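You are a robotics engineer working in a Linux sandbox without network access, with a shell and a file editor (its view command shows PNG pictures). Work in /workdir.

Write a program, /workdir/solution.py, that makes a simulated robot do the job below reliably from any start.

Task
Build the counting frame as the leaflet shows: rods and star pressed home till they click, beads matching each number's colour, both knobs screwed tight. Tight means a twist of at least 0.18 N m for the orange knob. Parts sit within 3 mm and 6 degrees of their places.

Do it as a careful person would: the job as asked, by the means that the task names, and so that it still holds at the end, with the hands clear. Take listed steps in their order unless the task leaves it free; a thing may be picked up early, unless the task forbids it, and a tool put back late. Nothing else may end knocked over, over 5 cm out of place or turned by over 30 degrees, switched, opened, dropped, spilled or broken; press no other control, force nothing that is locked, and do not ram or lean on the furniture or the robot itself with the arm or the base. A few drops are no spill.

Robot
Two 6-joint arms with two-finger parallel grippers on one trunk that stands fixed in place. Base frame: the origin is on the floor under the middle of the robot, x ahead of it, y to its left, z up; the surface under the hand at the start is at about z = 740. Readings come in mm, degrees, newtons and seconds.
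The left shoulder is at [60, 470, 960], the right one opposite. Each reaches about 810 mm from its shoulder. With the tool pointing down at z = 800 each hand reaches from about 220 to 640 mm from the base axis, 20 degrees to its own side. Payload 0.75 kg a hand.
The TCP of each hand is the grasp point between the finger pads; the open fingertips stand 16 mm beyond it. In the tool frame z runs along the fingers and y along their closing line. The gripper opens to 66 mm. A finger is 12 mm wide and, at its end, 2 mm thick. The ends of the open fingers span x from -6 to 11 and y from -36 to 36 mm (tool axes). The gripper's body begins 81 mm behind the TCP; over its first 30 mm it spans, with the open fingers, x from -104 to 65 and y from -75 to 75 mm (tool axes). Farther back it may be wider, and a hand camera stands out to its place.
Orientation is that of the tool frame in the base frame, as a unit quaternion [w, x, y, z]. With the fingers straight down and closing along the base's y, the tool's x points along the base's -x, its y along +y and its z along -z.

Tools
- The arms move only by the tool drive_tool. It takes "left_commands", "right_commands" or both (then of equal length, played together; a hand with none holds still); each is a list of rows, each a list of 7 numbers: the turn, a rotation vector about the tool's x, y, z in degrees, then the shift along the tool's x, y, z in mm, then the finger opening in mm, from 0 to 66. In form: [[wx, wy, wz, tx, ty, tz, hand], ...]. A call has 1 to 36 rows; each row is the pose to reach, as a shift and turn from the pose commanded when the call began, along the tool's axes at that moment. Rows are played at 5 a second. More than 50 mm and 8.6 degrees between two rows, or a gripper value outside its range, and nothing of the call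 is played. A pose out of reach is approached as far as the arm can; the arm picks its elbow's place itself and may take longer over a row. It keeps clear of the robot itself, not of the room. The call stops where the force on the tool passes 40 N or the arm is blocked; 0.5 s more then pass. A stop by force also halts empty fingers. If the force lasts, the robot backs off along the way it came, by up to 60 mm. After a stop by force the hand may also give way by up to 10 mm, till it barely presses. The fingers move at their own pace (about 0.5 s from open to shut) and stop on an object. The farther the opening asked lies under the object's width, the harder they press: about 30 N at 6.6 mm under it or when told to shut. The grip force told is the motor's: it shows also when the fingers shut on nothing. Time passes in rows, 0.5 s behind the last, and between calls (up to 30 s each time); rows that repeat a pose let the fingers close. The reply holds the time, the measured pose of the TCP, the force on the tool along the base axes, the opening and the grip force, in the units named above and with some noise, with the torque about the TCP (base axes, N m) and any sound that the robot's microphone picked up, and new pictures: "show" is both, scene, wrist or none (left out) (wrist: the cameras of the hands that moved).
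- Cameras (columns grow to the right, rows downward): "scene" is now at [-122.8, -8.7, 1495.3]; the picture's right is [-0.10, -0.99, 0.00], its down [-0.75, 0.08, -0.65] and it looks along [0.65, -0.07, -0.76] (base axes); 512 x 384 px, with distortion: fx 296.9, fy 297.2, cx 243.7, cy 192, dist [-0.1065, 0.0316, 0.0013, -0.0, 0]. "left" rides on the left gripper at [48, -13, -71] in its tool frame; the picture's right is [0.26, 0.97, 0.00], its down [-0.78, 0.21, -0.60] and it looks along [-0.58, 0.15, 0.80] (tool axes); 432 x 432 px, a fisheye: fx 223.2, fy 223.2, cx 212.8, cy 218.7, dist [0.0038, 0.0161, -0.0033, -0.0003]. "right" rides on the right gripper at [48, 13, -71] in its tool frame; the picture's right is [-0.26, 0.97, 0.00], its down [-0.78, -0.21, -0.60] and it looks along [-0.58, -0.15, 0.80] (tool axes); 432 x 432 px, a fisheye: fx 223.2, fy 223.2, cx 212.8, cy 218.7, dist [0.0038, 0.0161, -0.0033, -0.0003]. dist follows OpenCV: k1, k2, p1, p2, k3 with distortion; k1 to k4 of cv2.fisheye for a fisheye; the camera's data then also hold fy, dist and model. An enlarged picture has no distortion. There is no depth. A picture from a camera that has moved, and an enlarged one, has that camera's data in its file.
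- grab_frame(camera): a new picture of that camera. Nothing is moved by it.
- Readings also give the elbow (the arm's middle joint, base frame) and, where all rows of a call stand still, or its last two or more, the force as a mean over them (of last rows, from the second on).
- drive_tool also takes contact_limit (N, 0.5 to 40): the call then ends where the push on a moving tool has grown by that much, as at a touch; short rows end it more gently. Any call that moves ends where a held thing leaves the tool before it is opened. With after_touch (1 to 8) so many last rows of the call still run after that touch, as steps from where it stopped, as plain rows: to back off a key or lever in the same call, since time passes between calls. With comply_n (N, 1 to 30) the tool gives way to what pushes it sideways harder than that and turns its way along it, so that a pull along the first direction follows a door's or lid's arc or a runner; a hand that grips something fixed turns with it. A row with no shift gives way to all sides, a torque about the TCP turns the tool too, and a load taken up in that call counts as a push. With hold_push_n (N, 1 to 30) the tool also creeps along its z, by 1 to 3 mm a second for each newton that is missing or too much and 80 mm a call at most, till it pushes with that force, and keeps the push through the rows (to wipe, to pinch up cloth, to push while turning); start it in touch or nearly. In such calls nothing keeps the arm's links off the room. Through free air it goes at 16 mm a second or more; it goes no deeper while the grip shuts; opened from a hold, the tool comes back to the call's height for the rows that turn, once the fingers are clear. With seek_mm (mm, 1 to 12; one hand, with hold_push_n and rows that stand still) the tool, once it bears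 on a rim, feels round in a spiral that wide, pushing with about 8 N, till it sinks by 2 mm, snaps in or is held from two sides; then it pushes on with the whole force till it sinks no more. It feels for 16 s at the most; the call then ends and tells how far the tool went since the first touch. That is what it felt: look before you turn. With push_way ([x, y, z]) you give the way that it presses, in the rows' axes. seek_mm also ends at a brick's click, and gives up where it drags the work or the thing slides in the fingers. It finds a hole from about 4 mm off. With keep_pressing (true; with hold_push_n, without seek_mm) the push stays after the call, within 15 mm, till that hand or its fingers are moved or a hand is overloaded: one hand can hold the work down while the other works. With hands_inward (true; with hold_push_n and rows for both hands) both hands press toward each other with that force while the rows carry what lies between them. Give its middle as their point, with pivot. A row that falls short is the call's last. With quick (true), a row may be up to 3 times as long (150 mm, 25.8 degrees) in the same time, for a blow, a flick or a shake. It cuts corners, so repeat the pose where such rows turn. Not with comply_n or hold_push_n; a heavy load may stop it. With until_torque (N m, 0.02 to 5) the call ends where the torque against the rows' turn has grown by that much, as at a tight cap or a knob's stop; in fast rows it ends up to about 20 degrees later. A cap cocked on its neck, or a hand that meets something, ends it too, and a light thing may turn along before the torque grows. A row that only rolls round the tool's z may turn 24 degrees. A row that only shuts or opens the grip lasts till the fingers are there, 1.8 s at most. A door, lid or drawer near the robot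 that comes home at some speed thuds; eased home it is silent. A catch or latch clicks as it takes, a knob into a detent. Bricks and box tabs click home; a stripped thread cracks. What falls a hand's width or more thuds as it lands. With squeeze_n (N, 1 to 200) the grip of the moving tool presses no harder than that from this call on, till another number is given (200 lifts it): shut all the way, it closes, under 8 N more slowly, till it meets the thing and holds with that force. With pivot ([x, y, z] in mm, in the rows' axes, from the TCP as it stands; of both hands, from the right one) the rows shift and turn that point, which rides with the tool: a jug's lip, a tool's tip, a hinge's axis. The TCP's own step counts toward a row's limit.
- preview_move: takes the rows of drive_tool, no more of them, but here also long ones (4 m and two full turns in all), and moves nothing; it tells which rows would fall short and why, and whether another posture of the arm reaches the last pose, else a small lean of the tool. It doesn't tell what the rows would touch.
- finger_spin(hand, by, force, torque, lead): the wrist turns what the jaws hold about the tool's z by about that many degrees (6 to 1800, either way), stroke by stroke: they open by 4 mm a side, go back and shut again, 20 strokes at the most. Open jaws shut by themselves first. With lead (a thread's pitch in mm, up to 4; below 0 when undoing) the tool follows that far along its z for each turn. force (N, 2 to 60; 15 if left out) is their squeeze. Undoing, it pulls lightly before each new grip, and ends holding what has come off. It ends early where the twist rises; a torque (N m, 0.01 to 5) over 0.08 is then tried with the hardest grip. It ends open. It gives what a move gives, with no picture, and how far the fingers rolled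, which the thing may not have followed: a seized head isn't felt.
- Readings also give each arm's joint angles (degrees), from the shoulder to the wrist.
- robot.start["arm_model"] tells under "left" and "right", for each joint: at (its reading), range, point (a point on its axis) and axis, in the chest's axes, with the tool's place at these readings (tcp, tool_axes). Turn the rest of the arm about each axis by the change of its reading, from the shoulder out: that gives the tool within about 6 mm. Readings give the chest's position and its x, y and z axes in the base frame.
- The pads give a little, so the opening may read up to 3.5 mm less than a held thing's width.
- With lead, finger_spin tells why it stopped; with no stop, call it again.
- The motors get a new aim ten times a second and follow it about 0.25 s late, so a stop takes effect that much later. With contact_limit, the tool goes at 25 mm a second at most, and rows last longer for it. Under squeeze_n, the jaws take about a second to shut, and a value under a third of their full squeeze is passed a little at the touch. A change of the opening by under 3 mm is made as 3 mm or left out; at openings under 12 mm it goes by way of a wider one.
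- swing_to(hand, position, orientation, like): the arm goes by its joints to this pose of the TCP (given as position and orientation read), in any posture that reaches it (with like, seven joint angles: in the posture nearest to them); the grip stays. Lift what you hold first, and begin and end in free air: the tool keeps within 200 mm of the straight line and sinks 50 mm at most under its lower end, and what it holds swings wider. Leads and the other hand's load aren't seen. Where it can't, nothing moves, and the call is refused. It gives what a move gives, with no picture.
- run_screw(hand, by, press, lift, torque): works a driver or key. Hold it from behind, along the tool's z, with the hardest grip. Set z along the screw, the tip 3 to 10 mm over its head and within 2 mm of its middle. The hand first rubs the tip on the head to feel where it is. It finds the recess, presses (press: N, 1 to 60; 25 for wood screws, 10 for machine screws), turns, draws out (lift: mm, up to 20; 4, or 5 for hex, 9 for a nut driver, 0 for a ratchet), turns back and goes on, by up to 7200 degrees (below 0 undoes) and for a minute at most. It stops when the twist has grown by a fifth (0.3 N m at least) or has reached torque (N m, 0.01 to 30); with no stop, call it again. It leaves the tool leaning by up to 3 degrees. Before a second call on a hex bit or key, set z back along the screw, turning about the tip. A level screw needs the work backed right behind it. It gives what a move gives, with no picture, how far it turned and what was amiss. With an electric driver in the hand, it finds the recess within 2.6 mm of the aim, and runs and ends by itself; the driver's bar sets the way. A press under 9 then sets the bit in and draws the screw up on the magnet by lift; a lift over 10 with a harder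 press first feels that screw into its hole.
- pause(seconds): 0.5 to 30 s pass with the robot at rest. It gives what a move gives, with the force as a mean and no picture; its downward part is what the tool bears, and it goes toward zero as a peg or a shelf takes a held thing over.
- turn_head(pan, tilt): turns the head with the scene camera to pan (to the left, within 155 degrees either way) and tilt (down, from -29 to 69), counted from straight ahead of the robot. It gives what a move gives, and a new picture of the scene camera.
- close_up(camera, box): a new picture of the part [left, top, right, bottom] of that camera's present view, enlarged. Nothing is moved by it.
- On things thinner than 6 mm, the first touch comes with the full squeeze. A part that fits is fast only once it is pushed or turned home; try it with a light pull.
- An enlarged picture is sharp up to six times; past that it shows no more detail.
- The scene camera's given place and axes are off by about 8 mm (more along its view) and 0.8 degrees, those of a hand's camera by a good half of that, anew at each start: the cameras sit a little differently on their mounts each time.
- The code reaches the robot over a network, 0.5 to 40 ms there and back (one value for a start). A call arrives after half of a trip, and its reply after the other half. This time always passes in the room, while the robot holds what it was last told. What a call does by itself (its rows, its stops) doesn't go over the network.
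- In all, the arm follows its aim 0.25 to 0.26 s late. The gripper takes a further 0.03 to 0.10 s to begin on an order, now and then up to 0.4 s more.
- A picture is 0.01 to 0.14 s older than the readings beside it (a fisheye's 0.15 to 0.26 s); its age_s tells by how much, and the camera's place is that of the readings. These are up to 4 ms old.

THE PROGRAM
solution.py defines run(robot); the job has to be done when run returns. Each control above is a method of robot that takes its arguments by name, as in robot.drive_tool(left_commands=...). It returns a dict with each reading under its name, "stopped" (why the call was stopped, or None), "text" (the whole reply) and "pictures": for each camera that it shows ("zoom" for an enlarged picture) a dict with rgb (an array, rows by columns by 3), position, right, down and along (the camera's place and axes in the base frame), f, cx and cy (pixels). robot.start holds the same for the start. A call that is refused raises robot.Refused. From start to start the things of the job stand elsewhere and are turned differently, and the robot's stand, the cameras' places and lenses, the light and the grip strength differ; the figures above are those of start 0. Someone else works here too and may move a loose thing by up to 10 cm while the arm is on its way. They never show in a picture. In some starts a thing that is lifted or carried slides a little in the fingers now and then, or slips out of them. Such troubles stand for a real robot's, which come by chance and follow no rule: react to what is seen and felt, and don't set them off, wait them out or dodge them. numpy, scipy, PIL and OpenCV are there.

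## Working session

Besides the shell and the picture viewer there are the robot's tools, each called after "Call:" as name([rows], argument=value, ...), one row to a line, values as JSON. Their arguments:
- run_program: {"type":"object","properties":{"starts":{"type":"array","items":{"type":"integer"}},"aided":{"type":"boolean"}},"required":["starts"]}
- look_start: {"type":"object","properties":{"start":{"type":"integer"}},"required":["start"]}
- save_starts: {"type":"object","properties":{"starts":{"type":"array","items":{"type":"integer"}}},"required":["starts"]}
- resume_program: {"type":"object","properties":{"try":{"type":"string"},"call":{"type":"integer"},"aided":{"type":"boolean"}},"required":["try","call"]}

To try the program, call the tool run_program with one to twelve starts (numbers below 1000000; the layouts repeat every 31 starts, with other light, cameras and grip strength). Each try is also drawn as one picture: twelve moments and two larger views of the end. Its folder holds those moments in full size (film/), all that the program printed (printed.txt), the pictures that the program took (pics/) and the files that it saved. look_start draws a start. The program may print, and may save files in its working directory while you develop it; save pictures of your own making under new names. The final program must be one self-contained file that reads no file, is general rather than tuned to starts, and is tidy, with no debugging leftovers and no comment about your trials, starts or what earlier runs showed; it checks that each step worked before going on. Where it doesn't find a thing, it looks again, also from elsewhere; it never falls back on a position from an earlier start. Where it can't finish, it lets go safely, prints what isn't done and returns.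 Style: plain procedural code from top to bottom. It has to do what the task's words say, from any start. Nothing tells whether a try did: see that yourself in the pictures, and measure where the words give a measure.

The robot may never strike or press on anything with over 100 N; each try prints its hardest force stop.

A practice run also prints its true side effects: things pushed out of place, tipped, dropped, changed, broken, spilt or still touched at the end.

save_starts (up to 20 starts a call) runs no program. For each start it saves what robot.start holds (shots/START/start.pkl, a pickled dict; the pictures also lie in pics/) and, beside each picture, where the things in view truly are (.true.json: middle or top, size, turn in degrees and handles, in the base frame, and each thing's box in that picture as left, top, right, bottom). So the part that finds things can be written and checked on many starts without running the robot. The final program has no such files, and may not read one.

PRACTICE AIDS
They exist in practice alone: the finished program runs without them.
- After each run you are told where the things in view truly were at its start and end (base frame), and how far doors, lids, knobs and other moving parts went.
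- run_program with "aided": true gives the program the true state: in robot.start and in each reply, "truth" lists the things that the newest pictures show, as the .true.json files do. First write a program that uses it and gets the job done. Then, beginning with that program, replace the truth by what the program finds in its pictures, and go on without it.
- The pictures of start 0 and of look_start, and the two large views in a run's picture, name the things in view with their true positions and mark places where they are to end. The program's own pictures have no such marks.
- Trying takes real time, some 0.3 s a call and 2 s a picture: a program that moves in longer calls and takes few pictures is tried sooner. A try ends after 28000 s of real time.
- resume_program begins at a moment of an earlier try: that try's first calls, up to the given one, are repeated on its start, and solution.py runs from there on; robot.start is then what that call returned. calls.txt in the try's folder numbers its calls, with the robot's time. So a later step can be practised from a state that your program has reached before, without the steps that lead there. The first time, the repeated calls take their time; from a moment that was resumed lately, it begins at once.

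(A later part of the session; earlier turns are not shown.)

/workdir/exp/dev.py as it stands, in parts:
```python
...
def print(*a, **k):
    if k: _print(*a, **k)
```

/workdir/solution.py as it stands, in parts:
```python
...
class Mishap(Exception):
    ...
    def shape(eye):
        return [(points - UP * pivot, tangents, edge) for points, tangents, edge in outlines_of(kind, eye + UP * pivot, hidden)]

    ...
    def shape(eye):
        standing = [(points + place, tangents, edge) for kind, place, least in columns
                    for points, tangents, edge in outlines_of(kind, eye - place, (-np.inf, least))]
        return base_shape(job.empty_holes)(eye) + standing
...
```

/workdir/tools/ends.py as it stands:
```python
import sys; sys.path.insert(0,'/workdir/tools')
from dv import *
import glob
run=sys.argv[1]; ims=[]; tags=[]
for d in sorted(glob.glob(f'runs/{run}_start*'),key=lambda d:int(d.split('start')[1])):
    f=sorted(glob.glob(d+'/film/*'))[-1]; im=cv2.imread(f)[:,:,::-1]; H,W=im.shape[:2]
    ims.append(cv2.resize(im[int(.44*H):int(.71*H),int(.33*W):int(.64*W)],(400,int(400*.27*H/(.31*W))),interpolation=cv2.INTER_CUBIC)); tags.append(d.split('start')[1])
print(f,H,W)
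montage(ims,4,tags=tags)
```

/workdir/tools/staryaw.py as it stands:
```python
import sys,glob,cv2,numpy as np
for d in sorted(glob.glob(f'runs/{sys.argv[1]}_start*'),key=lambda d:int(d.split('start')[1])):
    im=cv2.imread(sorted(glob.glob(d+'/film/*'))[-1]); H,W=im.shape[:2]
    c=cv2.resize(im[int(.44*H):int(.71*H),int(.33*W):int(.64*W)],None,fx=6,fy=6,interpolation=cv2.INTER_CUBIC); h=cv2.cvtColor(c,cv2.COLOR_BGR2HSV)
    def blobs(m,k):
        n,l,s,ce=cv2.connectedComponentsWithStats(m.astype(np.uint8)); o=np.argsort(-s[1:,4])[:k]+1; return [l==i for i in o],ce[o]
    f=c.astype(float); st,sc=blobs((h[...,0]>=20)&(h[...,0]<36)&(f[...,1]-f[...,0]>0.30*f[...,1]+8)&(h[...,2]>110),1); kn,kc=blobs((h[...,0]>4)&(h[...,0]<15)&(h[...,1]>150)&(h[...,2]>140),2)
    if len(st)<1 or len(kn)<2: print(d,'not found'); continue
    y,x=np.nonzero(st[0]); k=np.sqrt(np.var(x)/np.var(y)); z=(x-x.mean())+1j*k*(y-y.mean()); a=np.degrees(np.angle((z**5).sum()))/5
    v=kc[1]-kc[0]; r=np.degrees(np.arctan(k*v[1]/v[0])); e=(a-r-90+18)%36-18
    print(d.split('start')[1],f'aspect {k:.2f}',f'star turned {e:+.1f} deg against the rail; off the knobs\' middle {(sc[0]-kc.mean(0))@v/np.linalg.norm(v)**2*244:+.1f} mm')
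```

View /workdir/view/a.png

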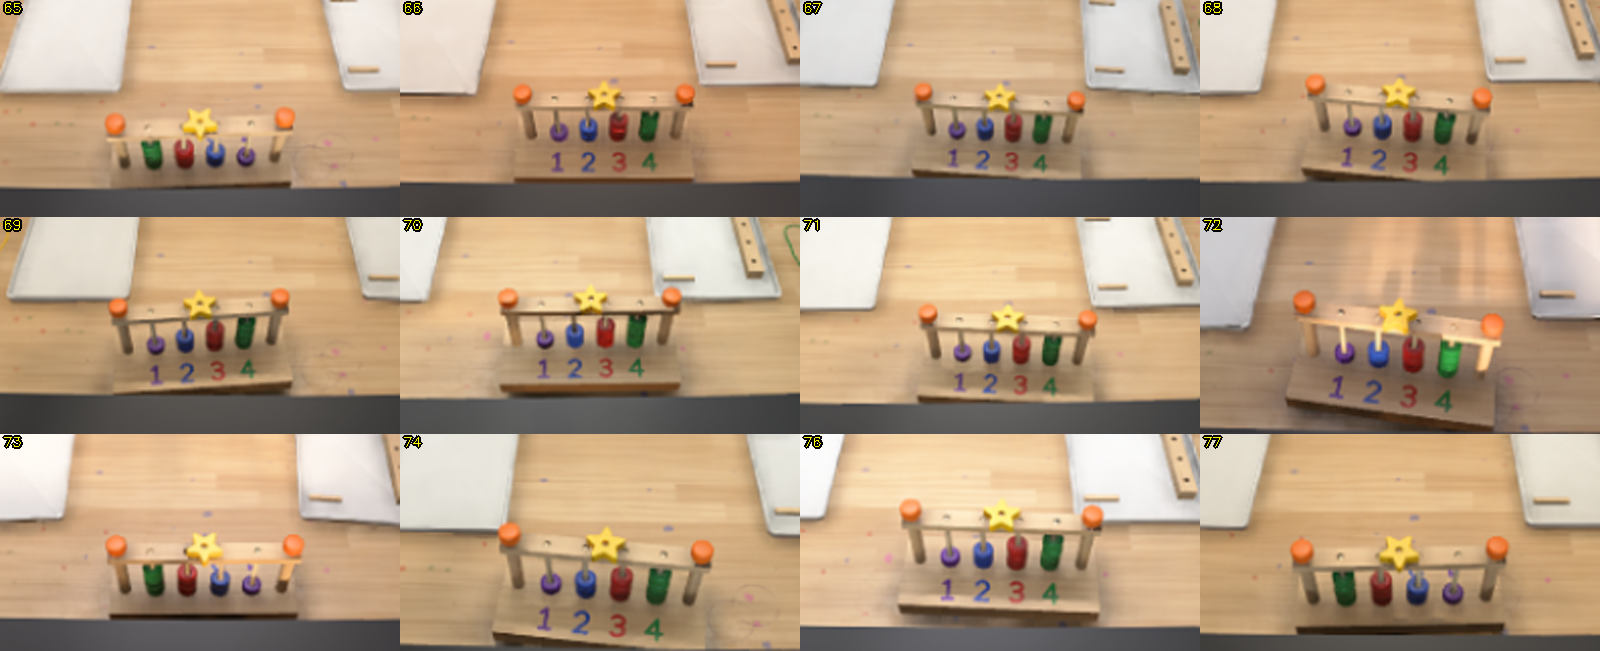

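```bash
cd /workdir; cat runs/059_start67/printed.txt; awk '{print $4}' runs/059_start67/calls.txt | sort | uniq -c; grep -n swing_to runs/059_start67/calls.txt | tr '\n' ';'; tail -32 runs/059_start67/calls.txt | tr '\n' ';'
```

```text
The counting frame is built.
    160 close_up
    451 drive_tool
    102 pause
     41 swing_to
      1 turn_head
1:1 1.6 s swing_to;2:2 3.2 s swing_to;6:6 6.5 s swing_to;10:10 9.8 s swing_to;13:13 13.4 s swing_to;16:16 17.6 s swing_to;19:19 20.5 s swing_to;23:23 24.5 s swing_to;26:26 27.9 s swing_to;27:27 30.4 s swing_to;30:30 32.7 s swing_to;33:33 36.2 s swing_to;36:36 40.2 s swing_to;39:39 43.1 s swing_to;42:42 46.0 s swing_to;45:45 49.5 s swing_to;67:67 83.7 s swing_to;84:84 111.4 s swing_to;98:98 135.7 s swing_to;111:111 160.2 s swing_to;124:124 182.0 s swing_to;137:137 204.9 s swing_to;151:151 226.7 s swing_to;154:154 228.6 s swing_to;158:158 231.7 s swing_to;161:161 234.1 s swing_to;164:164 236.8 s swing_to;165:165 238.6 s swing_to;169:169 241.7 s swing_to;172:172 244.1 s swing_to;175:175 246.8 s swing_to;213:213 301.0 s swing_to;231:231 332.5 s swing_to;301:301 467.2 s swing_to;510:510 806.4 s swing_to;551:551 877.0 s swing_to;644:644 1022.9 s swing_to;646:646 1027.4 s swing_to;731:731 1162.8 s swing_to;738:738 1173.6 s swing_to;755:755 1203.3 s swing_to;724 1155.2 s drive_tool;725 1156.1 s drive_tool;726 1157.0 s drive_tool;727 1158.0 s drive_tool;728 1158.9 s drive_tool;729 1160.0 s drive_tool;730 1162.0 s drive_tool;731 1162.8 s swing_to;732 1166.5 s drive_tool;733 1167.5 s pause;734 1167.5 s close_up;735 1170.1 s drive_tool;736 1170.9 s drive_tool;737 1172.9 s drive_tool;738 1173.6 s swing_to;739 1177.4 s drive_tool;740 1178.4 s pause;741 1178.4 s close_up;742 1178.5 s close_up;743 1181.1 s drive_tool;744 1183.0 s drive_tool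;745 1185.3 s drive_tool;746 1187.9 s drive_tool;747 1189.0 s drive_tool;748 1190.8 s drive_tool;749 1192.5 s drive_tool;750 1194.2 s drive_tool;751 1195.1 s drive_tool;752 1196.3 s drive_tool;753 1198.2 s drive_tool;754 1202.6 s drive_tool;755 1203.3 s swing_to;
```

Call:
run_program(starts=[78,79,80,81,82,83,84,85,86,87,88,89])

```text
start 78: the program ran to its end; ended at 1204 s after 744 calls; force stops 0; side effects: none; picture: runs/060_start78/film.png
truly, at the start (base frame, mm): counting frame base middle [527.0, -33.0, 813.0], turned 50.0 degrees; purple bead middle [574.0, 273.0, 754.0], turned -89.0 degrees; blue bead middle [441.0, 337.0, 754.0], turned -89.0 degrees; blue bead middle [639.0, 308.0, 754.0], turned -89.0 degrees; red bead middle [507.0, 305.0, 754.0], turned -89.0 degrees; red bead middle [641.0, 242.0, 754.0], turned -89.0 degrees; red bead middle [506.0, 371.0, 754.0], turned -89.0 degrees; green bead middle [442.0, 271.0, 754.0], turned -89.0 degrees; green bead middle [638.0, 374.0, 754.0], turned -89.0 degrees; green bead middle [509.0, 239.0, 754.0], turned -89.0 degrees; green bead middle [576.0, 362.0, 754.0], turned 78.0 degrees; top rail middle [533.0, -212.0, 757.0], turned -179.0 degrees; bead rod middle [485.0, -428.0, 812.0], turned -90.0 degrees; bead rod middle [535.0, -428.0, 812.0], turned -90.0 degrees; bead rod middle [585.0, -428.0, 812.0], turned -90.0 degrees; bead rod middle [635.0, -428.0, 812.0], turned -90.0 degrees
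truly, at the end (base frame, mm): counting frame base middle [274.0, -30.0, 813.0], turned 88.0 degrees; purple bead middle [253.0, -104.0, 779.0], turned -152.0 degrees; blue bead middle [255.0, -54.0, 779.0], turned -153.0 degrees; blue bead middle [255.0, -55.0, 797.0], turned -152.0 degrees; red bead middle [258.0, -4.0, 779.0], turned -151.0 degrees; red bead middle [258.0, -4.0, 815.0], turned -137.0 degrees; red bead middle [257.0, -4.0, 797.0], turned -108.0 degrees; green bead middle [259.0, 46.0, 815.0], turned -122.0 degrees; green bead middle [259.0, 46.0, 833.0], turned -152.0 degrees; green bead middle [259.0, 47.0, 797.0], turned -122.0 degrees; green bead middle [260.0, 46.0, 779.0], turned 30.0 degrees; top rail middle [256.0, -28.0, 878.0], turned -92.0 degrees; bead rod middle [255.0, -54.0, 815.0], turned -34.0 degrees; bead rod middle [253.0, -104.0, 815.0], turned -32.0 degrees; orange knob middle [251.0, -151.0, 892.0], turned -132.0 degrees; orange knob middle [261.0, 93.0, 892.0], turned -2.0 degrees
The counting frame is built.

start 79: the program ran to its end; ended at 1064 s after 674 calls; force stops 0; side effects: none; picture: runs/060_start79/film.png
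truly, at the start (base frame, mm): counting frame base middle [503.0, 41.0, 813.0], turned -84.0 degrees; purple bead middle [583.0, 322.0, 754.0], turned -93.0 degrees; blue bead middle [454.0, 395.0, 754.0], turned -93.0 degrees; blue bead middle [650.0, 352.0, 754.0], turned -93.0 degrees; red bead middle [519.0, 358.0, 754.0], turned -93.0 degrees; red bead middle [647.0, 286.0, 754.0], turned -93.0 degrees; red bead middle [522.0, 424.0, 754.0], turned -93.0 degrees; green bead middle [451.0, 329.0, 754.0], turned -93.0 degrees; green bead middle [654.0, 418.0, 754.0], turned -93.0 degrees; green bead middle [515.0, 293.0, 754.0], turned -93.0 degrees; green bead middle [586.0, 388.0, 754.0], turned -93.0 degrees; top rail middle [511.0, -451.0, 761.0], turned -13.0 degrees; bead rod middle [485.0, -378.0, 812.0], turned -90.0 degrees; bead rod middle [535.0, -378.0, 812.0], turned -90.0 degrees; bead rod middle [585.0, -378.0, 812.0], turned -90.0 degrees; bead rod middle [635.0, -378.0, 812.0], turned -90.0 degrees
truly, at the end (base frame, mm): counting frame base middle [265.0, -12.0, 813.0], turned -95.0 degrees; purple bead middle [289.0, 62.0, 779.0], turned -142.0 degrees; blue bead middle [284.0, 11.0, 779.0], turned -140.0 degrees; blue bead middle [285.0, 11.0, 797.0], turned -137.0 degrees; red bead middle [281.0, -39.0, 779.0], turned -140.0 degrees; red bead middle [282.0, -38.0, 815.0], turned -153.0 degrees; red bead middle [281.0, -38.0, 797.0], turned 164.0 degrees; green bead middle [277.0, -87.0, 797.0], turned -140.0 degrees; green bead middle [277.0, -88.0, 833.0], turned -173.0 degrees; green bead middle [277.0, -88.0, 815.0], turned -146.0 degrees; green bead middle [277.0, -88.0, 779.0], turned -152.0 degrees; top rail middle [283.0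, -14.0, 878.0], turned 85.0 degrees; bead rod middle [289.0, 62.0, 815.0], turned -34.0 degrees; bead rod middle [285.0, 12.0, 815.0], turned -49.0 degrees; bead rod middle [281.0, -38.0, 815.0], turned -49.0 degrees; orange knob middle [293.0, 109.0, 892.0], turned -90.0 degrees
The counting frame is built.

start 80: the program ran to its end; ended at 1105 s after 690 calls; force stops 0; side effects: none; picture: runs/060_start80/film.png
truly, at the start (base frame, mm): counting frame base middle [513.0, 54.0, 813.0], turned -132.0 degrees; purple bead middle [567.0, 354.0, 754.0], turned -92.0 degrees; blue bead middle [437.0, 424.0, 754.0], turned -92.0 degrees; blue bead middle [634.0, 385.0, 754.0], turned -92.0 degrees; red bead middle [502.0, 389.0, 754.0], turned -92.0 degrees; red bead middle [632.0, 319.0, 754.0], turned -92.0 degrees; red bead middle [503.0, 455.0, 754.0], turned -92.0 degrees; green bead middle [435.0, 358.0, 754.0], turned -92.0 degrees; green bead middle [635.0, 451.0, 754.0], turned -92.0 degrees; green bead middle [500.0, 323.0, 754.0], turned -92.0 degrees; green bead middle [578.0, 402.0, 754.0], turned -4.0 degrees; top rail middle [535.0, -205.0, 765.0], turned -1.0 degrees; bead rod middle [476.0, -378.0, 812.0], turned -91.0 degrees; bead rod middle [526.0, -379.0, 812.0], turned -91.0 degrees; bead rod middle [576.0, -381.0, 812.0], turned -91.0 degrees; bead rod middle [626.0, -382.0, 812.0], turned -91.0 degrees
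truly, at the end (base frame, mm): counting frame base middle [277.0, -11.0, 813.0], turned -89.0 degrees; purple bead middle [294.0, 64.0, 779.0], turned 163.0 degrees; blue bead middle [295.0, 14.0, 779.0], turned -153.0 degrees; blue bead middle [295.0, 14.0, 797.0], turned -149.0 degrees; red bead middle [295.0, -36.0, 797.0], turned -153.0 degrees; red bead middle [295.0, -35.0, 815.0], turned -138.0 degrees; red bead middle [296.0, -36.0, 779.0], turned -165.0 degrees; green bead middle [296.0, -85.0, 833.0], turned 91.0 degrees; green bead middle [297.0, -85.0, 779.0], turned -153.0 degrees; green bead middle [296.0, -85.0, 815.0], turned -163.0 degrees; green bead middle [297.0, -86.0, 797.0], turned -64.0 degrees; top rail middle [295.0, -11.0, 878.0], turned 91.0 degrees; bead rod middle [296.0, -35.0, 815.0], turned -37.0 degrees; bead rod middle [296.0, -85.0, 815.0], turned -47.0 degrees; bead rod middle [295.0, 15.0, 815.0], turned -31.0 degrees; bead rod middle [294.0, 65.0, 815.0], turned -32.0 degrees
The counting frame is built.

start 81: the program ran to its end; ended at 1173 s after 728 calls; force stops 0; side effects: none; picture: runs/060_start81/film.png
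truly, at the start (base frame, mm): counting frame base middle [495.0, 36.0, 813.0], turned -66.0 degrees; purple bead middle [560.0, 315.0, 754.0], turned 26.0 degrees; blue bead middle [436.0, 375.0, 754.0], turned -84.0 degrees; blue bead middle [636.0, 364.0, 754.0], turned -84.0 degrees; red bead middle [505.0, 349.0, 754.0], turned -84.0 degrees; red bead middle [644.0, 298.0, 754.0], turned -84.0 degrees; red bead middle [498.0, 415.0, 754.0], turned -84.0 degrees; green bead middle [443.0, 309.0, 754.0], turned -84.0 degrees; green bead middle [629.0, 430.0, 754.0], turned -84.0 degrees; green bead middle [513.0, 284.0, 754.0], turned -84.0 degrees; green bead middle [567.0, 389.0, 754.0], turned -84.0 degrees; top rail middle [555.0, -236.0, 763.0], turned -2.0 degrees; bead rod middle [475.0, -382.0, 812.0], turned -92.0 degrees; bead rod middle [525.0, -383.0, 812.0], turned -92.0 degrees; bead rod middle [575.0, -385.0, 812.0], turned -92.0 degrees; bead rod middle [625.0, -387.0, 812.0], turned -92.0 degrees
truly, at the end (base frame, mm): counting frame base middle [286.0, -7.0, 813.0], turned -89.0 degrees; purple bead middle [303.0, 68.0, 779.0], turned -21.0 degrees; blue bead middle [303.0, 18.0, 779.0], turned -103.0 degrees; blue bead middle [304.0, 18.0, 797.0], turned -127.0 degrees; red bead middle [304.0, -31.0, 779.0], turned -128.0 degrees; red bead middle [305.0, -32.0, 815.0], turned -128.0 degrees; red bead middle [304.0, -31.0, 797.0], turned -99.0 degrees; green bead middle [306.0, -82.0, 833.0], turned -129.0 degrees; green bead middle [305.0, -81.0, 779.0], turned -173.0 degrees; green bead middle [305.0, -82.0, 815.0], turned -143.0 degrees; green bead middle [305.0, -81.0, 797.0], turned -129.0 degrees; top rail middle [304.0, -7.0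, 878.0], turned 91.0 degrees; bead rod middle [303.0, 69.0, 815.0], turned -29.0 degrees; bead rod middle [304.0, 19.0, 815.0], turned -40.0 degrees; bead rod middle [305.0, -31.0, 815.0], turned -42.0 degrees; orange knob middle [302.0, 116.0, 892.0], turned 123.0 degrees
The counting frame is built.

start 82: the program ran to its end; ended at 1273 s after 815 calls; force stops 0; side effects: none; picture: runs/060_start82/film.png
truly, at the start (base frame, mm): counting frame base middle [569.0, 8.0, 813.0], turned 108.0 degrees; purple bead middle [642.0, 325.0, 754.0], turned 168.0 degrees; blue bead middle [498.0, 389.0, 754.0], turned -89.0 degrees; blue bead middle [697.0, 360.0, 754.0], turned -89.0 degrees; red bead middle [565.0, 357.0, 754.0], turned -89.0 degrees; red bead middle [698.0, 294.0, 754.0], turned -89.0 degrees; red bead middle [563.0, 423.0, 754.0], turned -89.0 degrees; green bead middle [499.0, 323.0, 754.0], turned -89.0 degrees; green bead middle [695.0, 426.0, 754.0], turned -89.0 degrees; green bead middle [566.0, 291.0, 754.0], turned -89.0 degrees; green bead middle [630.0, 392.0, 754.0], turned -89.0 degrees; top rail middle [561.0, -194.0, 765.0], turned -3.0 degrees; bead rod middle [533.0, -385.0, 812.0], turned -92.0 degrees; bead rod middle [583.0, -387.0, 812.0], turned -92.0 degrees; bead rod middle [633.0, -389.0, 812.0], turned -92.0 degrees; bead rod middle [683.0, -391.0, 812.0], turned -92.0 degrees
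truly, at the end (base frame, mm): counting frame base middle [276.0, -11.0, 813.0], turned 87.0 degrees; purple bead middle [254.0, -86.0, 779.0], turned 103.0 degrees; blue bead middle [257.0, -35.0, 779.0], turned -155.0 degrees; blue bead middle [257.0, -35.0, 797.0], turned -154.0 degrees; red bead middle [260.0, 14.0, 779.0], turned -147.0 degrees; red bead middle [260.0, 15.0, 815.0], turned -123.0 degrees; red bead middle [260.0, 15.0, 797.0], turned -153.0 degrees; green bead middle [263.0, 64.0, 779.0], turned -133.0 degrees; green bead middle [263.0, 65.0, 833.0], turned -137.0 degrees; green bead middle [263.0, 65.0, 797.0], turned -134.0 degrees; green bead middle [262.0, 65.0, 815.0], turned -135.0 degrees; top rail middle [258.0, -10.0, 878.0], turned 87.0 degrees; bead rod middle [254.0, -85.0, 815.0], turned -46.0 degrees; orange knob middle [251.0, -132.0, 892.0], turned -132.0 degrees; orange knob middle [265.0, 112.0, 892.0], turned -10.0 degrees; star topper middle [258.0, -8.0, 887.0], turned 14.0 degrees
At the rail: stopped in row 4 (right hand): the held thing left the tool; the commanded pose is now the measured one.
The counting frame is built.

start 83: the program ran to its end; ended at 1278 s after 800 calls; force stops 0; side effects: none; picture: runs/060_start83/film.png
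truly, at the start (base frame, mm): counting frame base middle [574.0, -36.0, 813.0], turned -80.0 degrees; purple bead middle [573.0, 289.0, 754.0], turned -79.0 degrees; blue bead middle [431.0, 328.0, 754.0], turned -79.0 degrees; blue bead middle [631.0, 335.0, 754.0], turned -79.0 degrees; red bead middle [502.0, 309.0, 754.0], turned -79.0 degrees; red bead middle [644.0, 270.0, 754.0], turned -79.0 degrees; red bead middle [489.0, 373.0, 754.0], turned -79.0 degrees; green bead middle [444.0, 263.0, 754.0], turned -79.0 degrees; green bead middle [618.0, 399.0, 754.0], turned -79.0 degrees; green bead middle [515.0, 244.0, 754.0], turned -79.0 degrees; green bead middle [560.0, 354.0, 754.0], turned -79.0 degrees; top rail middle [366.0, -129.0, 750.0], turned -112.0 degrees; bead rod middle [480.0, -437.0, 812.0], turned -88.0 degrees; bead rod middle [530.0, -435.0, 812.0], turned -88.0 degrees; bead rod middle [580.0, -434.0, 812.0], turned -88.0 degrees; bead rod middle [630.0, -432.0, 812.0], turned -88.0 degrees
truly, at the end (base frame, mm): counting frame base middle [275.0, -17.0, 813.0], turned -91.0 degrees; purple bead middle [295.0, 57.0, 779.0], turned -125.0 degrees; blue bead middle [294.0, 7.0, 779.0], turned -109.0 degrees; blue bead middle [294.0, 7.0, 797.0], turned -122.0 degrees; red bead middle [293.0, -43.0, 779.0], turned -147.0 degrees; red bead middle [293.0, -43.0, 797.0], turned -135.0 degrees; red bead middle [293.0, -42.0, 815.0], turned 164.0 degrees; green bead middle [292.0, -93.0, 833.0], turned -111.0 degrees; green bead middle [292.0, -93.0, 815.0], turned 174.0 degrees; green bead middle [291.0, -92.0, 797.0], turned -112.0 degrees; green bead middle [292.0, -92.0, 779.0], turned -130.0 degrees; top rail middle [294.0,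 -18.0, 878.0], turned -91.0 degrees; bead rod middle [293.0, -42.0, 815.0], turned -23.0 degrees; bead rod middle [294.0, 8.0, 815.0], turned -19.0 degrees; bead rod middle [295.0, 58.0, 815.0], turned -27.0 degrees; orange knob middle [296.0, 105.0, 892.0], turned -89.0 degrees
While drawing the base: stopped in row 20 (right hand): the held thing left the tool; the commanded pose is now the measured one.
At the rod: the rod is not where it was.
At the red bead: the red bead is not where it was.
The counting frame is built.

start 84: the program ran to its end; ended at 1172 s after 733 calls; force stops 0; side effects: none; picture: runs/060_start84/film.png
truly, at the start (base frame, mm): counting frame base middle [561.0, 22.0, 813.0], turned -85.0 degrees; purple bead middle [578.0, 263.0, 754.0], turned -134.0 degrees; blue bead middle [461.0, 343.0, 754.0], turned -90.0 degrees; blue bead middle [659.0, 310.0, 754.0], turned -90.0 degrees; red bead middle [516.0, 303.0, 754.0], turned 158.0 degrees; red bead middle [659.0, 244.0, 754.0], turned -90.0 degrees; red bead middle [527.0, 376.0, 754.0], turned -90.0 degrees; green bead middle [461.0, 277.0, 754.0], turned -90.0 degrees; green bead middle [659.0, 376.0, 754.0], turned -90.0 degrees; green bead middle [527.0, 244.0, 754.0], turned -90.0 degrees; green bead middle [593.0, 343.0, 754.0], turned -90.0 degrees; top rail middle [440.0, -46.0, 750.0], turned -84.0 degrees; bead rod middle [478.0, -441.0, 812.0], turned -89.0 degrees; bead rod middle [528.0, -440.0, 812.0], turned -89.0 degrees; bead rod middle [578.0, -440.0, 812.0], turned -89.0 degrees; bead rod middle [628.0, -439.0, 812.0], turned -89.0 degrees
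truly, at the end (base frame, mm): counting frame base middle [274.0, -3.0, 813.0], turned -89.0 degrees; purple bead middle [291.0, 71.0, 779.0], turned -174.0 degrees; blue bead middle [292.0, 22.0, 779.0], turned -134.0 degrees; blue bead middle [292.0, 22.0, 797.0], turned -135.0 degrees; red bead middle [292.0, -28.0, 779.0], turned 116.0 degrees; red bead middle [293.0, -28.0, 815.0], turned -132.0 degrees; red bead middle [293.0, -28.0, 797.0], turned -83.0 degrees; green bead middle [294.0, -77.0, 815.0], turned -131.0 degrees; green bead middle [294.0, -77.0, 833.0], turned -164.0 degrees; green bead middle [294.0, -77.0, 797.0], turned -131.0 degrees; green bead middle [294.0, -77.0, 779.0], turned -131.0 degrees; top rail middle [292.0, -3.0, 878.0], turned -89.0 degrees; bead rod middle [294.0, -78.0, 815.0], turned -26.0 degrees; bead rod middle [293.0, -28.0, 815.0], turned -27.0 degrees; bead rod middle [292.0, 22.0, 815.0], turned -21.0 degrees; bead rod middle [291.0, 72.0, 815.0], turned -27.0 degrees
At the red bead: the red bead is not where it was.
The counting frame is built.

start 85: the program ran to its end; ended at 1279 s after 827 calls; force stops 0; side effects: none; picture: runs/060_start85/film.png
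truly, at the start (base frame, mm): counting frame base middle [580.0, 94.0, 813.0], turned -101.0 degrees; purple bead middle [602.0, 387.0, 754.0], turned 75.0 degrees; blue bead middle [447.0, 434.0, 754.0], turned -86.0 degrees; blue bead middle [647.0, 415.0, 754.0], turned -86.0 degrees; red bead middle [515.0, 406.0, 754.0], turned -86.0 degrees; red bead middle [651.0, 349.0, 754.0], turned -86.0 degrees; red bead middle [510.0, 471.0, 754.0], turned -86.0 degrees; green bead middle [452.0, 368.0, 754.0], turned -86.0 degrees; green bead middle [642.0, 481.0, 754.0], turned -86.0 degrees; green bead middle [520.0, 340.0, 754.0], turned -86.0 degrees; green bead middle [578.0, 443.0, 754.0], turned -86.0 degrees; top rail middle [442.0, -71.0, 761.0], turned -97.0 degrees; bead rod middle [485.0, -328.0, 812.0], turned -90.0 degrees; bead rod middle [535.0, -328.0, 812.0], turned -90.0 degrees; bead rod middle [585.0, -328.0, 812.0], turned -90.0 degrees; bead rod middle [635.0, -328.0, 812.0], turned -90.0 degrees
truly, at the end (base frame, mm): counting frame base middle [286.0, 9.0, 813.0], turned -81.0 degrees; purple bead middle [293.0, 85.0, 779.0], turned 22.0 degrees; blue bead middle [300.0, 36.0, 779.0], turned -140.0 degrees; blue bead middle [300.0, 36.0, 797.0], turned -142.0 degrees; red bead middle [308.0, -13.0, 779.0], turned -143.0 degrees; red bead middle [308.0, -14.0, 815.0], turned -138.0 degrees; red bead middle [308.0, -14.0, 797.0], turned -153.0 degrees; green bead middle [316.0, -63.0, 779.0], turned -139.0 degrees; green bead middle [316.0, -63.0, 833.0], turned -155.0 degrees; green bead middle [316.0, -62.0, 797.0], turned -134.0 degrees; green bead middle [315.0, -63.0, 815.0], turned -140.0 degrees; top rail middle [304.0, 11.0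, 878.0], turned -81.0 degrees; bead rod middle [292.0, 86.0, 815.0], turned -35.0 degrees; bead rod middle [300.0, 36.0, 815.0], turned -36.0 degrees; bead rod middle [308.0, -13.0, 815.0], turned -33.0 degrees; bead rod middle [316.0, -62.0, 815.0], turned -32.0 degrees
While drawing the base: stopped in row 18 (left hand): the held thing left the tool; the commanded pose is now the measured one.
At the knob: the knob is not where it was.
The counting frame is built.

start 86: the program ran to its end; ended at 1120 s after 702 calls; force stops 0; side effects: none; picture: runs/060_start86/film.png
truly, at the start (base frame, mm): counting frame base middle [500.0, 66.0, 813.0], turned -66.0 degrees; purple bead middle [608.0, 320.0, 754.0], turned -163.0 degrees; blue bead middle [461.0, 393.0, 754.0], turned -90.0 degrees; blue bead middle [659.0, 360.0, 754.0], turned -90.0 degrees; red bead middle [509.0, 365.0, 754.0], turned 44.0 degrees; red bead middle [659.0, 294.0, 754.0], turned -90.0 degrees; red bead middle [527.0, 426.0, 754.0], turned -90.0 degrees; green bead middle [461.0, 327.0, 754.0], turned -90.0 degrees; green bead middle [659.0, 426.0, 754.0], turned -90.0 degrees; green bead middle [527.0, 294.0, 754.0], turned -90.0 degrees; green bead middle [593.0, 393.0, 754.0], turned -90.0 degrees; top rail middle [553.0, -228.0, 764.0], turned -173.0 degrees; bead rod middle [479.0, -391.0, 812.0], turned -90.0 degrees; bead rod middle [529.0, -392.0, 812.0], turned -90.0 degrees; bead rod middle [579.0, -392.0, 812.0], turned -90.0 degrees; bead rod middle [629.0, -392.0, 812.0], turned -90.0 degrees
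truly, at the end (base frame, mm): counting frame base middle [284.0, -2.0, 813.0], turned -89.0 degrees; purple bead middle [301.0, 73.0, 779.0], turned 154.0 degrees; blue bead middle [302.0, 23.0, 779.0], turned -134.0 degrees; blue bead middle [301.0, 23.0, 797.0], turned -134.0 degrees; red bead middle [302.0, -26.0, 779.0], turned 0.0 degrees; red bead middle [302.0, -27.0, 815.0], turned -150.0 degrees; red bead middle [302.0, -26.0, 797.0], turned -89.0 degrees; green bead middle [303.0, -77.0, 815.0], turned -69.0 degrees; green bead middle [302.0, -76.0, 833.0], turned 163.0 degrees; green bead middle [303.0, -76.0, 779.0], turned -144.0 degrees; green bead middle [303.0, -76.0, 797.0], turned -134.0 degrees; top rail middle [302.0, -2.0, 878.0], turned -89.0 degrees; bead rod middle [301.0, 73.0, 815.0], turned -42.0 degrees; bead rod middle [302.0, 23.0, 815.0], turned -44.0 degrees; bead rod middle [302.0, -27.0, 815.0], turned -43.0 degrees; bead rod middle [303.0, -77.0, 815.0], turned -27.0 degrees
At the green bead: the green bead is not where it was.
The counting frame is built.

start 87: the program ran to its end; ended at 1204 s after 764 calls; force stops 0; side effects: none; picture: runs/060_start87/film.png
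truly, at the start (base frame, mm): counting frame base middle [524.0, -78.0, 813.0], turned 108.0 degrees; purple bead middle [610.0, 232.0, 754.0], turned -15.0 degrees; blue bead middle [461.0, 293.0, 754.0], turned -90.0 degrees; blue bead middle [659.0, 260.0, 754.0], turned -90.0 degrees; red bead middle [513.0, 278.0, 754.0], turned 69.0 degrees; red bead middle [659.0, 194.0, 754.0], turned -90.0 degrees; red bead middle [527.0, 326.0, 754.0], turned -90.0 degrees; green bead middle [461.0, 227.0, 754.0], turned -90.0 degrees; green bead middle [659.0, 326.0, 754.0], turned -90.0 degrees; green bead middle [527.0, 194.0, 754.0], turned -90.0 degrees; green bead middle [593.0, 293.0, 754.0], turned -90.0 degrees; top rail middle [560.0, -330.0, 763.0], turned 0.0 degrees; bead rod middle [485.0, -478.0, 812.0], turned -90.0 degrees; bead rod middle [535.0, -478.0, 812.0], turned -90.0 degrees; bead rod middle [585.0, -478.0, 812.0], turned -90.0 degrees; bead rod middle [635.0, -478.0, 812.0], turned -90.0 degrees
truly, at the end (base frame, mm): counting frame base middle [276.0, -7.0, 813.0], turned 85.0 degrees; purple bead middle [252.0, -80.0, 779.0], turned -63.0 degrees; blue bead middle [256.0, -30.0, 779.0], turned -156.0 degrees; blue bead middle [256.0, -30.0, 797.0], turned -156.0 degrees; red bead middle [260.0, 20.0, 797.0], turned 11.0 degrees; red bead middle [260.0, 20.0, 815.0], turned -114.0 degrees; red bead middle [260.0, 20.0, 779.0], turned -83.0 degrees; green bead middle [264.0, 69.0, 779.0], turned -124.0 degrees; green bead middle [264.0, 69.0, 833.0], turned -171.0 degrees; green bead middle [264.0, 69.0, 797.0], turned -145.0 degrees; green bead middle [264.0, 69.0, 815.0], turned -144.0 degrees; top rail middle [257.0, -5.0, 878.0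], turned 85.0 degrees; bead rod middle [252.0, -80.0, 815.0], turned -23.0 degrees; bead rod middle [256.0, -30.0, 815.0], turned -8.0 degrees; orange knob middle [248.0, -127.0, 892.0], turned -127.0 degrees; orange knob middle [268.0, 116.0, 892.0], turned 70.0 degrees
The counting frame is built.

start 88: the program ran to its end; ended at 1109 s after 705 calls; force stops 0; side effects: none; picture: runs/060_start88/film.png
truly, at the start (base frame, mm): counting frame base middle [516.0, 13.0, 813.0], turned -97.0 degrees; purple bead middle [593.0, 327.0, 754.0], turned -90.0 degrees; blue bead middle [461.0, 393.0, 754.0], turned -90.0 degrees; blue bead middle [659.0, 360.0, 754.0], turned -90.0 degrees; red bead middle [511.0, 375.0, 754.0], turned -138.0 degrees; red bead middle [659.0, 294.0, 754.0], turned -90.0 degrees; red bead middle [527.0, 426.0, 754.0], turned -90.0 degrees; green bead middle [461.0, 327.0, 754.0], turned -90.0 degrees; green bead middle [659.0, 426.0, 754.0], turned -90.0 degrees; green bead middle [527.0, 294.0, 754.0], turned -90.0 degrees; green bead middle [593.0, 393.0, 754.0], turned -90.0 degrees; top rail middle [539.0, -239.0, 765.0], turned 180.0 degrees; bead rod middle [485.0, -378.0, 812.0], turned -90.0 degrees; bead rod middle [535.0, -378.0, 812.0], turned -90.0 degrees; bead rod middle [585.0, -378.0, 812.0], turned -90.0 degrees; bead rod middle [635.0, -378.0, 812.0], turned -90.0 degrees
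truly, at the end (base frame, mm): counting frame base middle [269.0, -10.0, 813.0], turned -94.0 degrees; purple bead middle [292.0, 63.0, 779.0], turned -137.0 degrees; blue bead middle [288.0, 14.0, 779.0], turned -137.0 degrees; blue bead middle [288.0, 14.0, 797.0], turned -139.0 degrees; red bead middle [285.0, -36.0, 779.0], turned 128.0 degrees; red bead middle [285.0, -36.0, 815.0], turned -141.0 degrees; red bead middle [284.0, -36.0, 797.0], turned -96.0 degrees; green bead middle [281.0, -86.0, 815.0], turned -140.0 degrees; green bead middle [281.0, -86.0, 833.0], turned 174.0 degrees; green bead middle [281.0, -86.0, 797.0], turned -171.0 degrees; green bead middle [281.0, -86.0, 779.0], turned -155.0 degrees; top rail middle [287.0, -12.0, 878.0], turned -94.0 degrees; bead rod middle [293.0, 64.0, 815.0], turned -47.0 degrees; bead rod middle [289.0, 14.0, 815.0], turned -48.0 degrees; bead rod middle [285.0, -36.0, 815.0], turned -49.0 degrees; bead rod middle [282.0, -86.0, 815.0], turned -21.0 degrees
The counting frame is built.

start 89: the program ran to its end; ended at 1266 s after 787 calls; force stops 0; side effects: none; picture: runs/060_start89/film.png
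truly, at the start (base frame, mm): counting frame base middle [561.0, 11.0, 813.0], turned -65.0 degrees; purple bead middle [598.0, 265.0, 754.0], turned 36.0 degrees; blue bead middle [452.0, 346.0, 754.0], turned -91.0 degrees; blue bead middle [649.0, 310.0, 754.0], turned -91.0 degrees; red bead middle [517.0, 312.0, 754.0], turned -91.0 degrees; red bead middle [648.0, 244.0, 754.0], turned -91.0 degrees; red bead middle [518.0, 378.0, 754.0], turned -91.0 degrees; green bead middle [451.0, 280.0, 754.0], turned -91.0 degrees; green bead middle [650.0, 376.0, 754.0], turned -91.0 degrees; green bead middle [516.0, 246.0, 754.0], turned -91.0 degrees; green bead middle [588.0, 357.0, 754.0], turned -11.0 degrees; top rail middle [560.0, -280.0, 763.0], turned 0.0 degrees; bead rod middle [485.0, -428.0, 812.0], turned -90.0 degrees; bead rod middle [535.0, -428.0, 812.0], turned -90.0 degrees; bead rod middle [585.0, -428.0, 812.0], turned -90.0 degrees; bead rod middle [635.0, -428.0, 812.0], turned -90.0 degrees
truly, at the end (base frame, mm): counting frame base middle [272.0, 0.0, 813.0], turned -90.0 degrees; purple bead middle [290.0, 75.0, 779.0], turned -5.0 degrees; blue bead middle [289.0, 25.0, 779.0], turned -135.0 degrees; blue bead middle [290.0, 25.0, 797.0], turned -138.0 degrees; red bead middle [289.0, -24.0, 779.0], turned -142.0 degrees; red bead middle [290.0, -24.0, 815.0], turned -138.0 degrees; red bead middle [289.0, -24.0, 797.0], turned -150.0 degrees; green bead middle [290.0, -75.0, 815.0], turned -135.0 degrees; green bead middle [290.0, -74.0, 833.0], turned -152.0 degrees; green bead middle [290.0, -75.0, 797.0], turned -135.0 degrees; green bead middle [290.0, -74.0, 779.0], turned -56.0 degrees; top rail middle [289.0, -1.0,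 878.0], turned 90.0 degrees; bead rod middle [290.0, 75.0, 815.0], turned -28.0 degrees; bead rod middle [290.0, -25.0, 815.0], turned -32.0 degrees; bead rod middle [290.0, 25.0, 815.0], turned -18.0 degrees; orange knob middle [290.0, 122.0, 892.0], turned -69.0 degrees
While drawing the base: stopped in row 18 (right hand): the held thing left the tool; the commanded pose is now the measured one.
The counting frame is built.
```

```bash
cd /workdir; python3 tools/staryaw.py 060; python3 tools/ends.py 060
```

```text
78 aspect 1.19 star turned +0.7 deg against the rail; off the knobs' middle +0.8 mm
79 aspect 1.08 star turned +0.5 deg against the rail; off the knobs' middle -0.1 mm
80 aspect 1.10 star turned -0.8 deg against the rail; off the knobs' middle -0.8 mm
81 aspect 1.13 star turned +0.1 deg against the rail; off the knobs' middle -0.8 mm
82 aspect 1.12 star turned -0.3 deg against the rail; off the knobs' middle +0.0 mm
83 aspect 1.08 star turned -0.6 deg against the rail; off the knobs' middle +0.6 mm
84 aspect 1.06 star turned +0.3 deg against the rail; off the knobs' middle +1.2 mm
85 aspect 1.11 star turned +0.2 deg against the rail; off the knobs' middle +3.5 mm
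86 aspect 1.13 star turned +0.6 deg against the rail; off the knobs' middle -0.3 mm
87 aspect 1.13 star turned -0.4 deg against the rail; off the knobs' middle -0.8 mm
88 aspect 1.11 star turned -0.2 deg against the rail; off the knobs' middle +0.2 mm
89 aspect 1.06 star turned -0.5 deg against the rail; off the knobs' middle -0.5 mm
runs/060_start89/film/11_1266s.png 400 640
```

View /workdir/view/a.png

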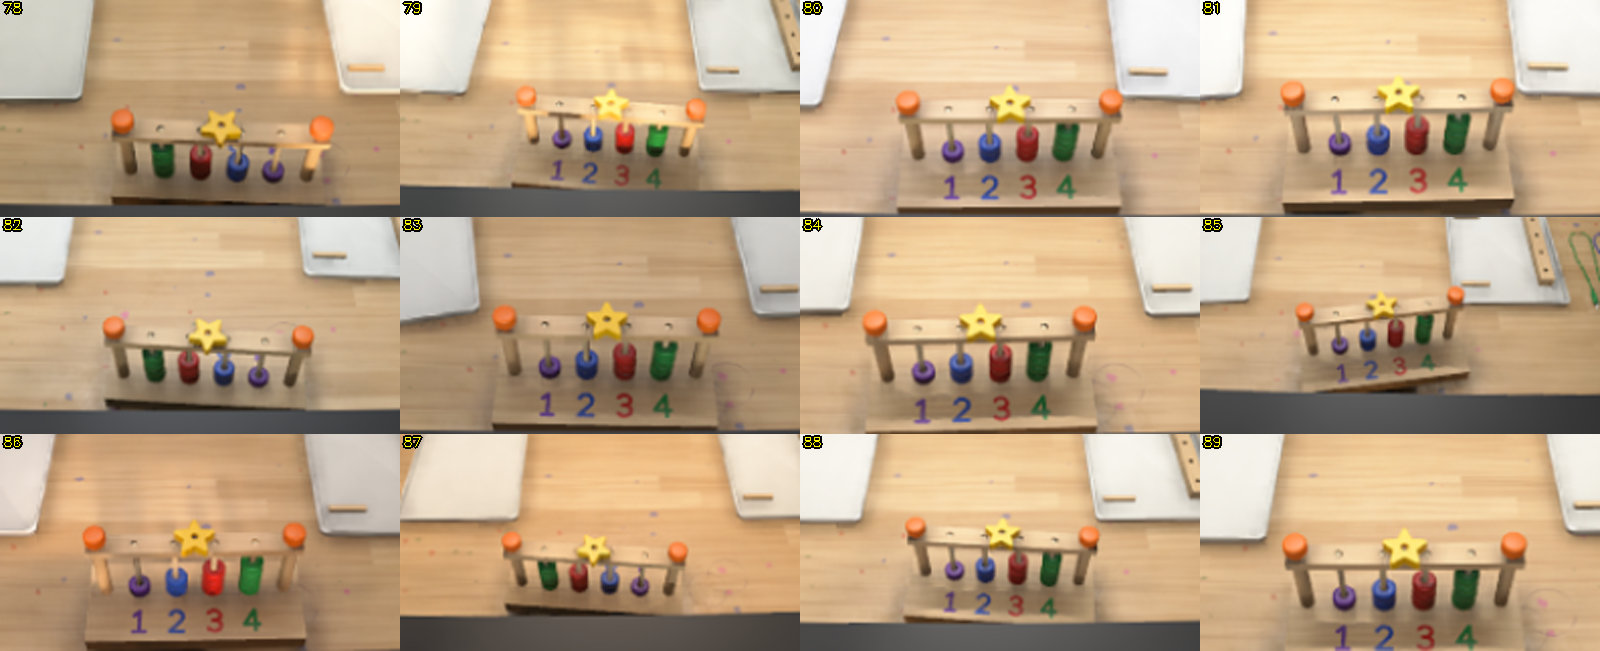

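```bash
cd /workdir && cat > /tmp/t4.py <<'E'
import sys; sys.path.insert(0,'/workdir/tools')
from dv import *
import glob
im=cv2.imread(sorted(glob.glob('runs/060_start85/film/*'))[-1]); H,W=im.shape[:2]
c=cv2.resize(im[int(.48*H):int(.63*H),int(.39*W):int(.56*W)],None,fx=12,fy=12,interpolation=cv2.INTER_CUBIC)
cv2.imwrite('view/a.png',c); h=cv2.cvtColor(c,cv2.COLOR_BGR2HSV); f=c.astype(float)
def blobs(m,k):
    n,l,s,ce=cv2.connectedComponentsWithStats(m.astype(np.uint8)); o=np.argsort(-s[1:,4])[:k]+1; return ce[o],s[o,4]
print('star',blobs((h[...,0]>=20)&(h[...,0]<36)&(f[...,1]-f[...,0]>0.30*f[...,1]+8)&(h[...,2]>110),1))
print('knobs',blobs((h[...,0]>4)&(h[...,0]<15)&(h[...,1]>150)&(h[...,2]>140),2))
E
python3 /tmp/t4.py; cat runs/05[89]_start*/printed.txt runs/060_start*/printed.txt | cut -c1-75 | sed -E 's/row [0-9]+ \((left|right) hand\)//; s/(purple|blue|red|green) bead/bead/g' | sort | uniq -c; grep -l 'not where' runs/05[89]_start*/printed.txt runs/060_start*/printed.txt | wc -l; cmp solution.py runs/060_start89/solution.py && echo same; grep -n -i -E 'open\(|pickle|truth|log\(|DEV|checkpoint|start [0-9]|trial' solution.py; sed -n 1,25p solution.py
```

```text
star (array([[626.75, 337.59]]), array([16617], dtype=int32))
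knobs (array([[ 164.55,  379.34],
       [1060.89,  277.42]]), array([8358, 7392], dtype=int32))
      8 At the bead: the bead is not where it was.
      4 At the knob: the knob is not where it was.
      1 At the rail: stopped in : the held thing left the tool; t
      2 At the rod: the rod is not where it was.
      1 At the star: the star is not where it was.
     36 The counting frame is built.
      2 While drawing the base: stopped in : the held thing left
      3 While drawing the base: stopped in : the held thing left 
14
same
872:    shades, tint = np.log(image + 25) * 100, cv2.GaussianBlur(greenness(image), (0, 0), 1.2)
981:    shades = np.log(view.image.sum(-1) + 75) * 100
1643:    shades, best = np.log(view.image + 25) * 100, (-np.inf, None)
"""Builds the counting frame of the leaflet with two soft arms that are guided by their cameras.

Lengths are in mm and angles in degrees. A pose is a 4 x 4 matrix in the robot's base frame; a step
is six numbers: a shift and a rotation vector along the base axes.
"""
import itertools
import re
from types import SimpleNamespace as Record

import cv2
import numpy as np
from scipy.optimize import least_squares
from scipy.spatial.transform import Rotation

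TABLE = 740.0
UP = np.array([0.0, 0.0, 1.0])


class Stuck(Exception):
    """The job can't be finished."""


class Mishap(Exception):
    """Something didn't go as planned: look round and try again."""
```

View /workdir/view/a.png

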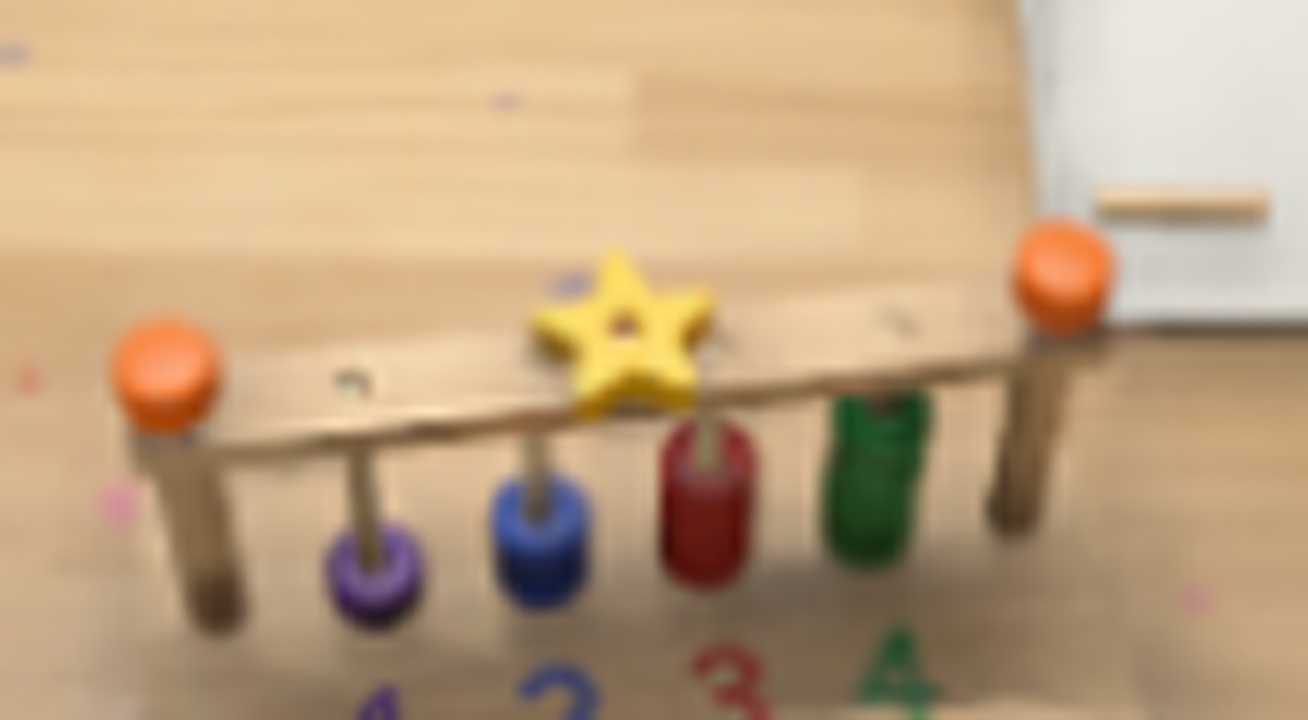

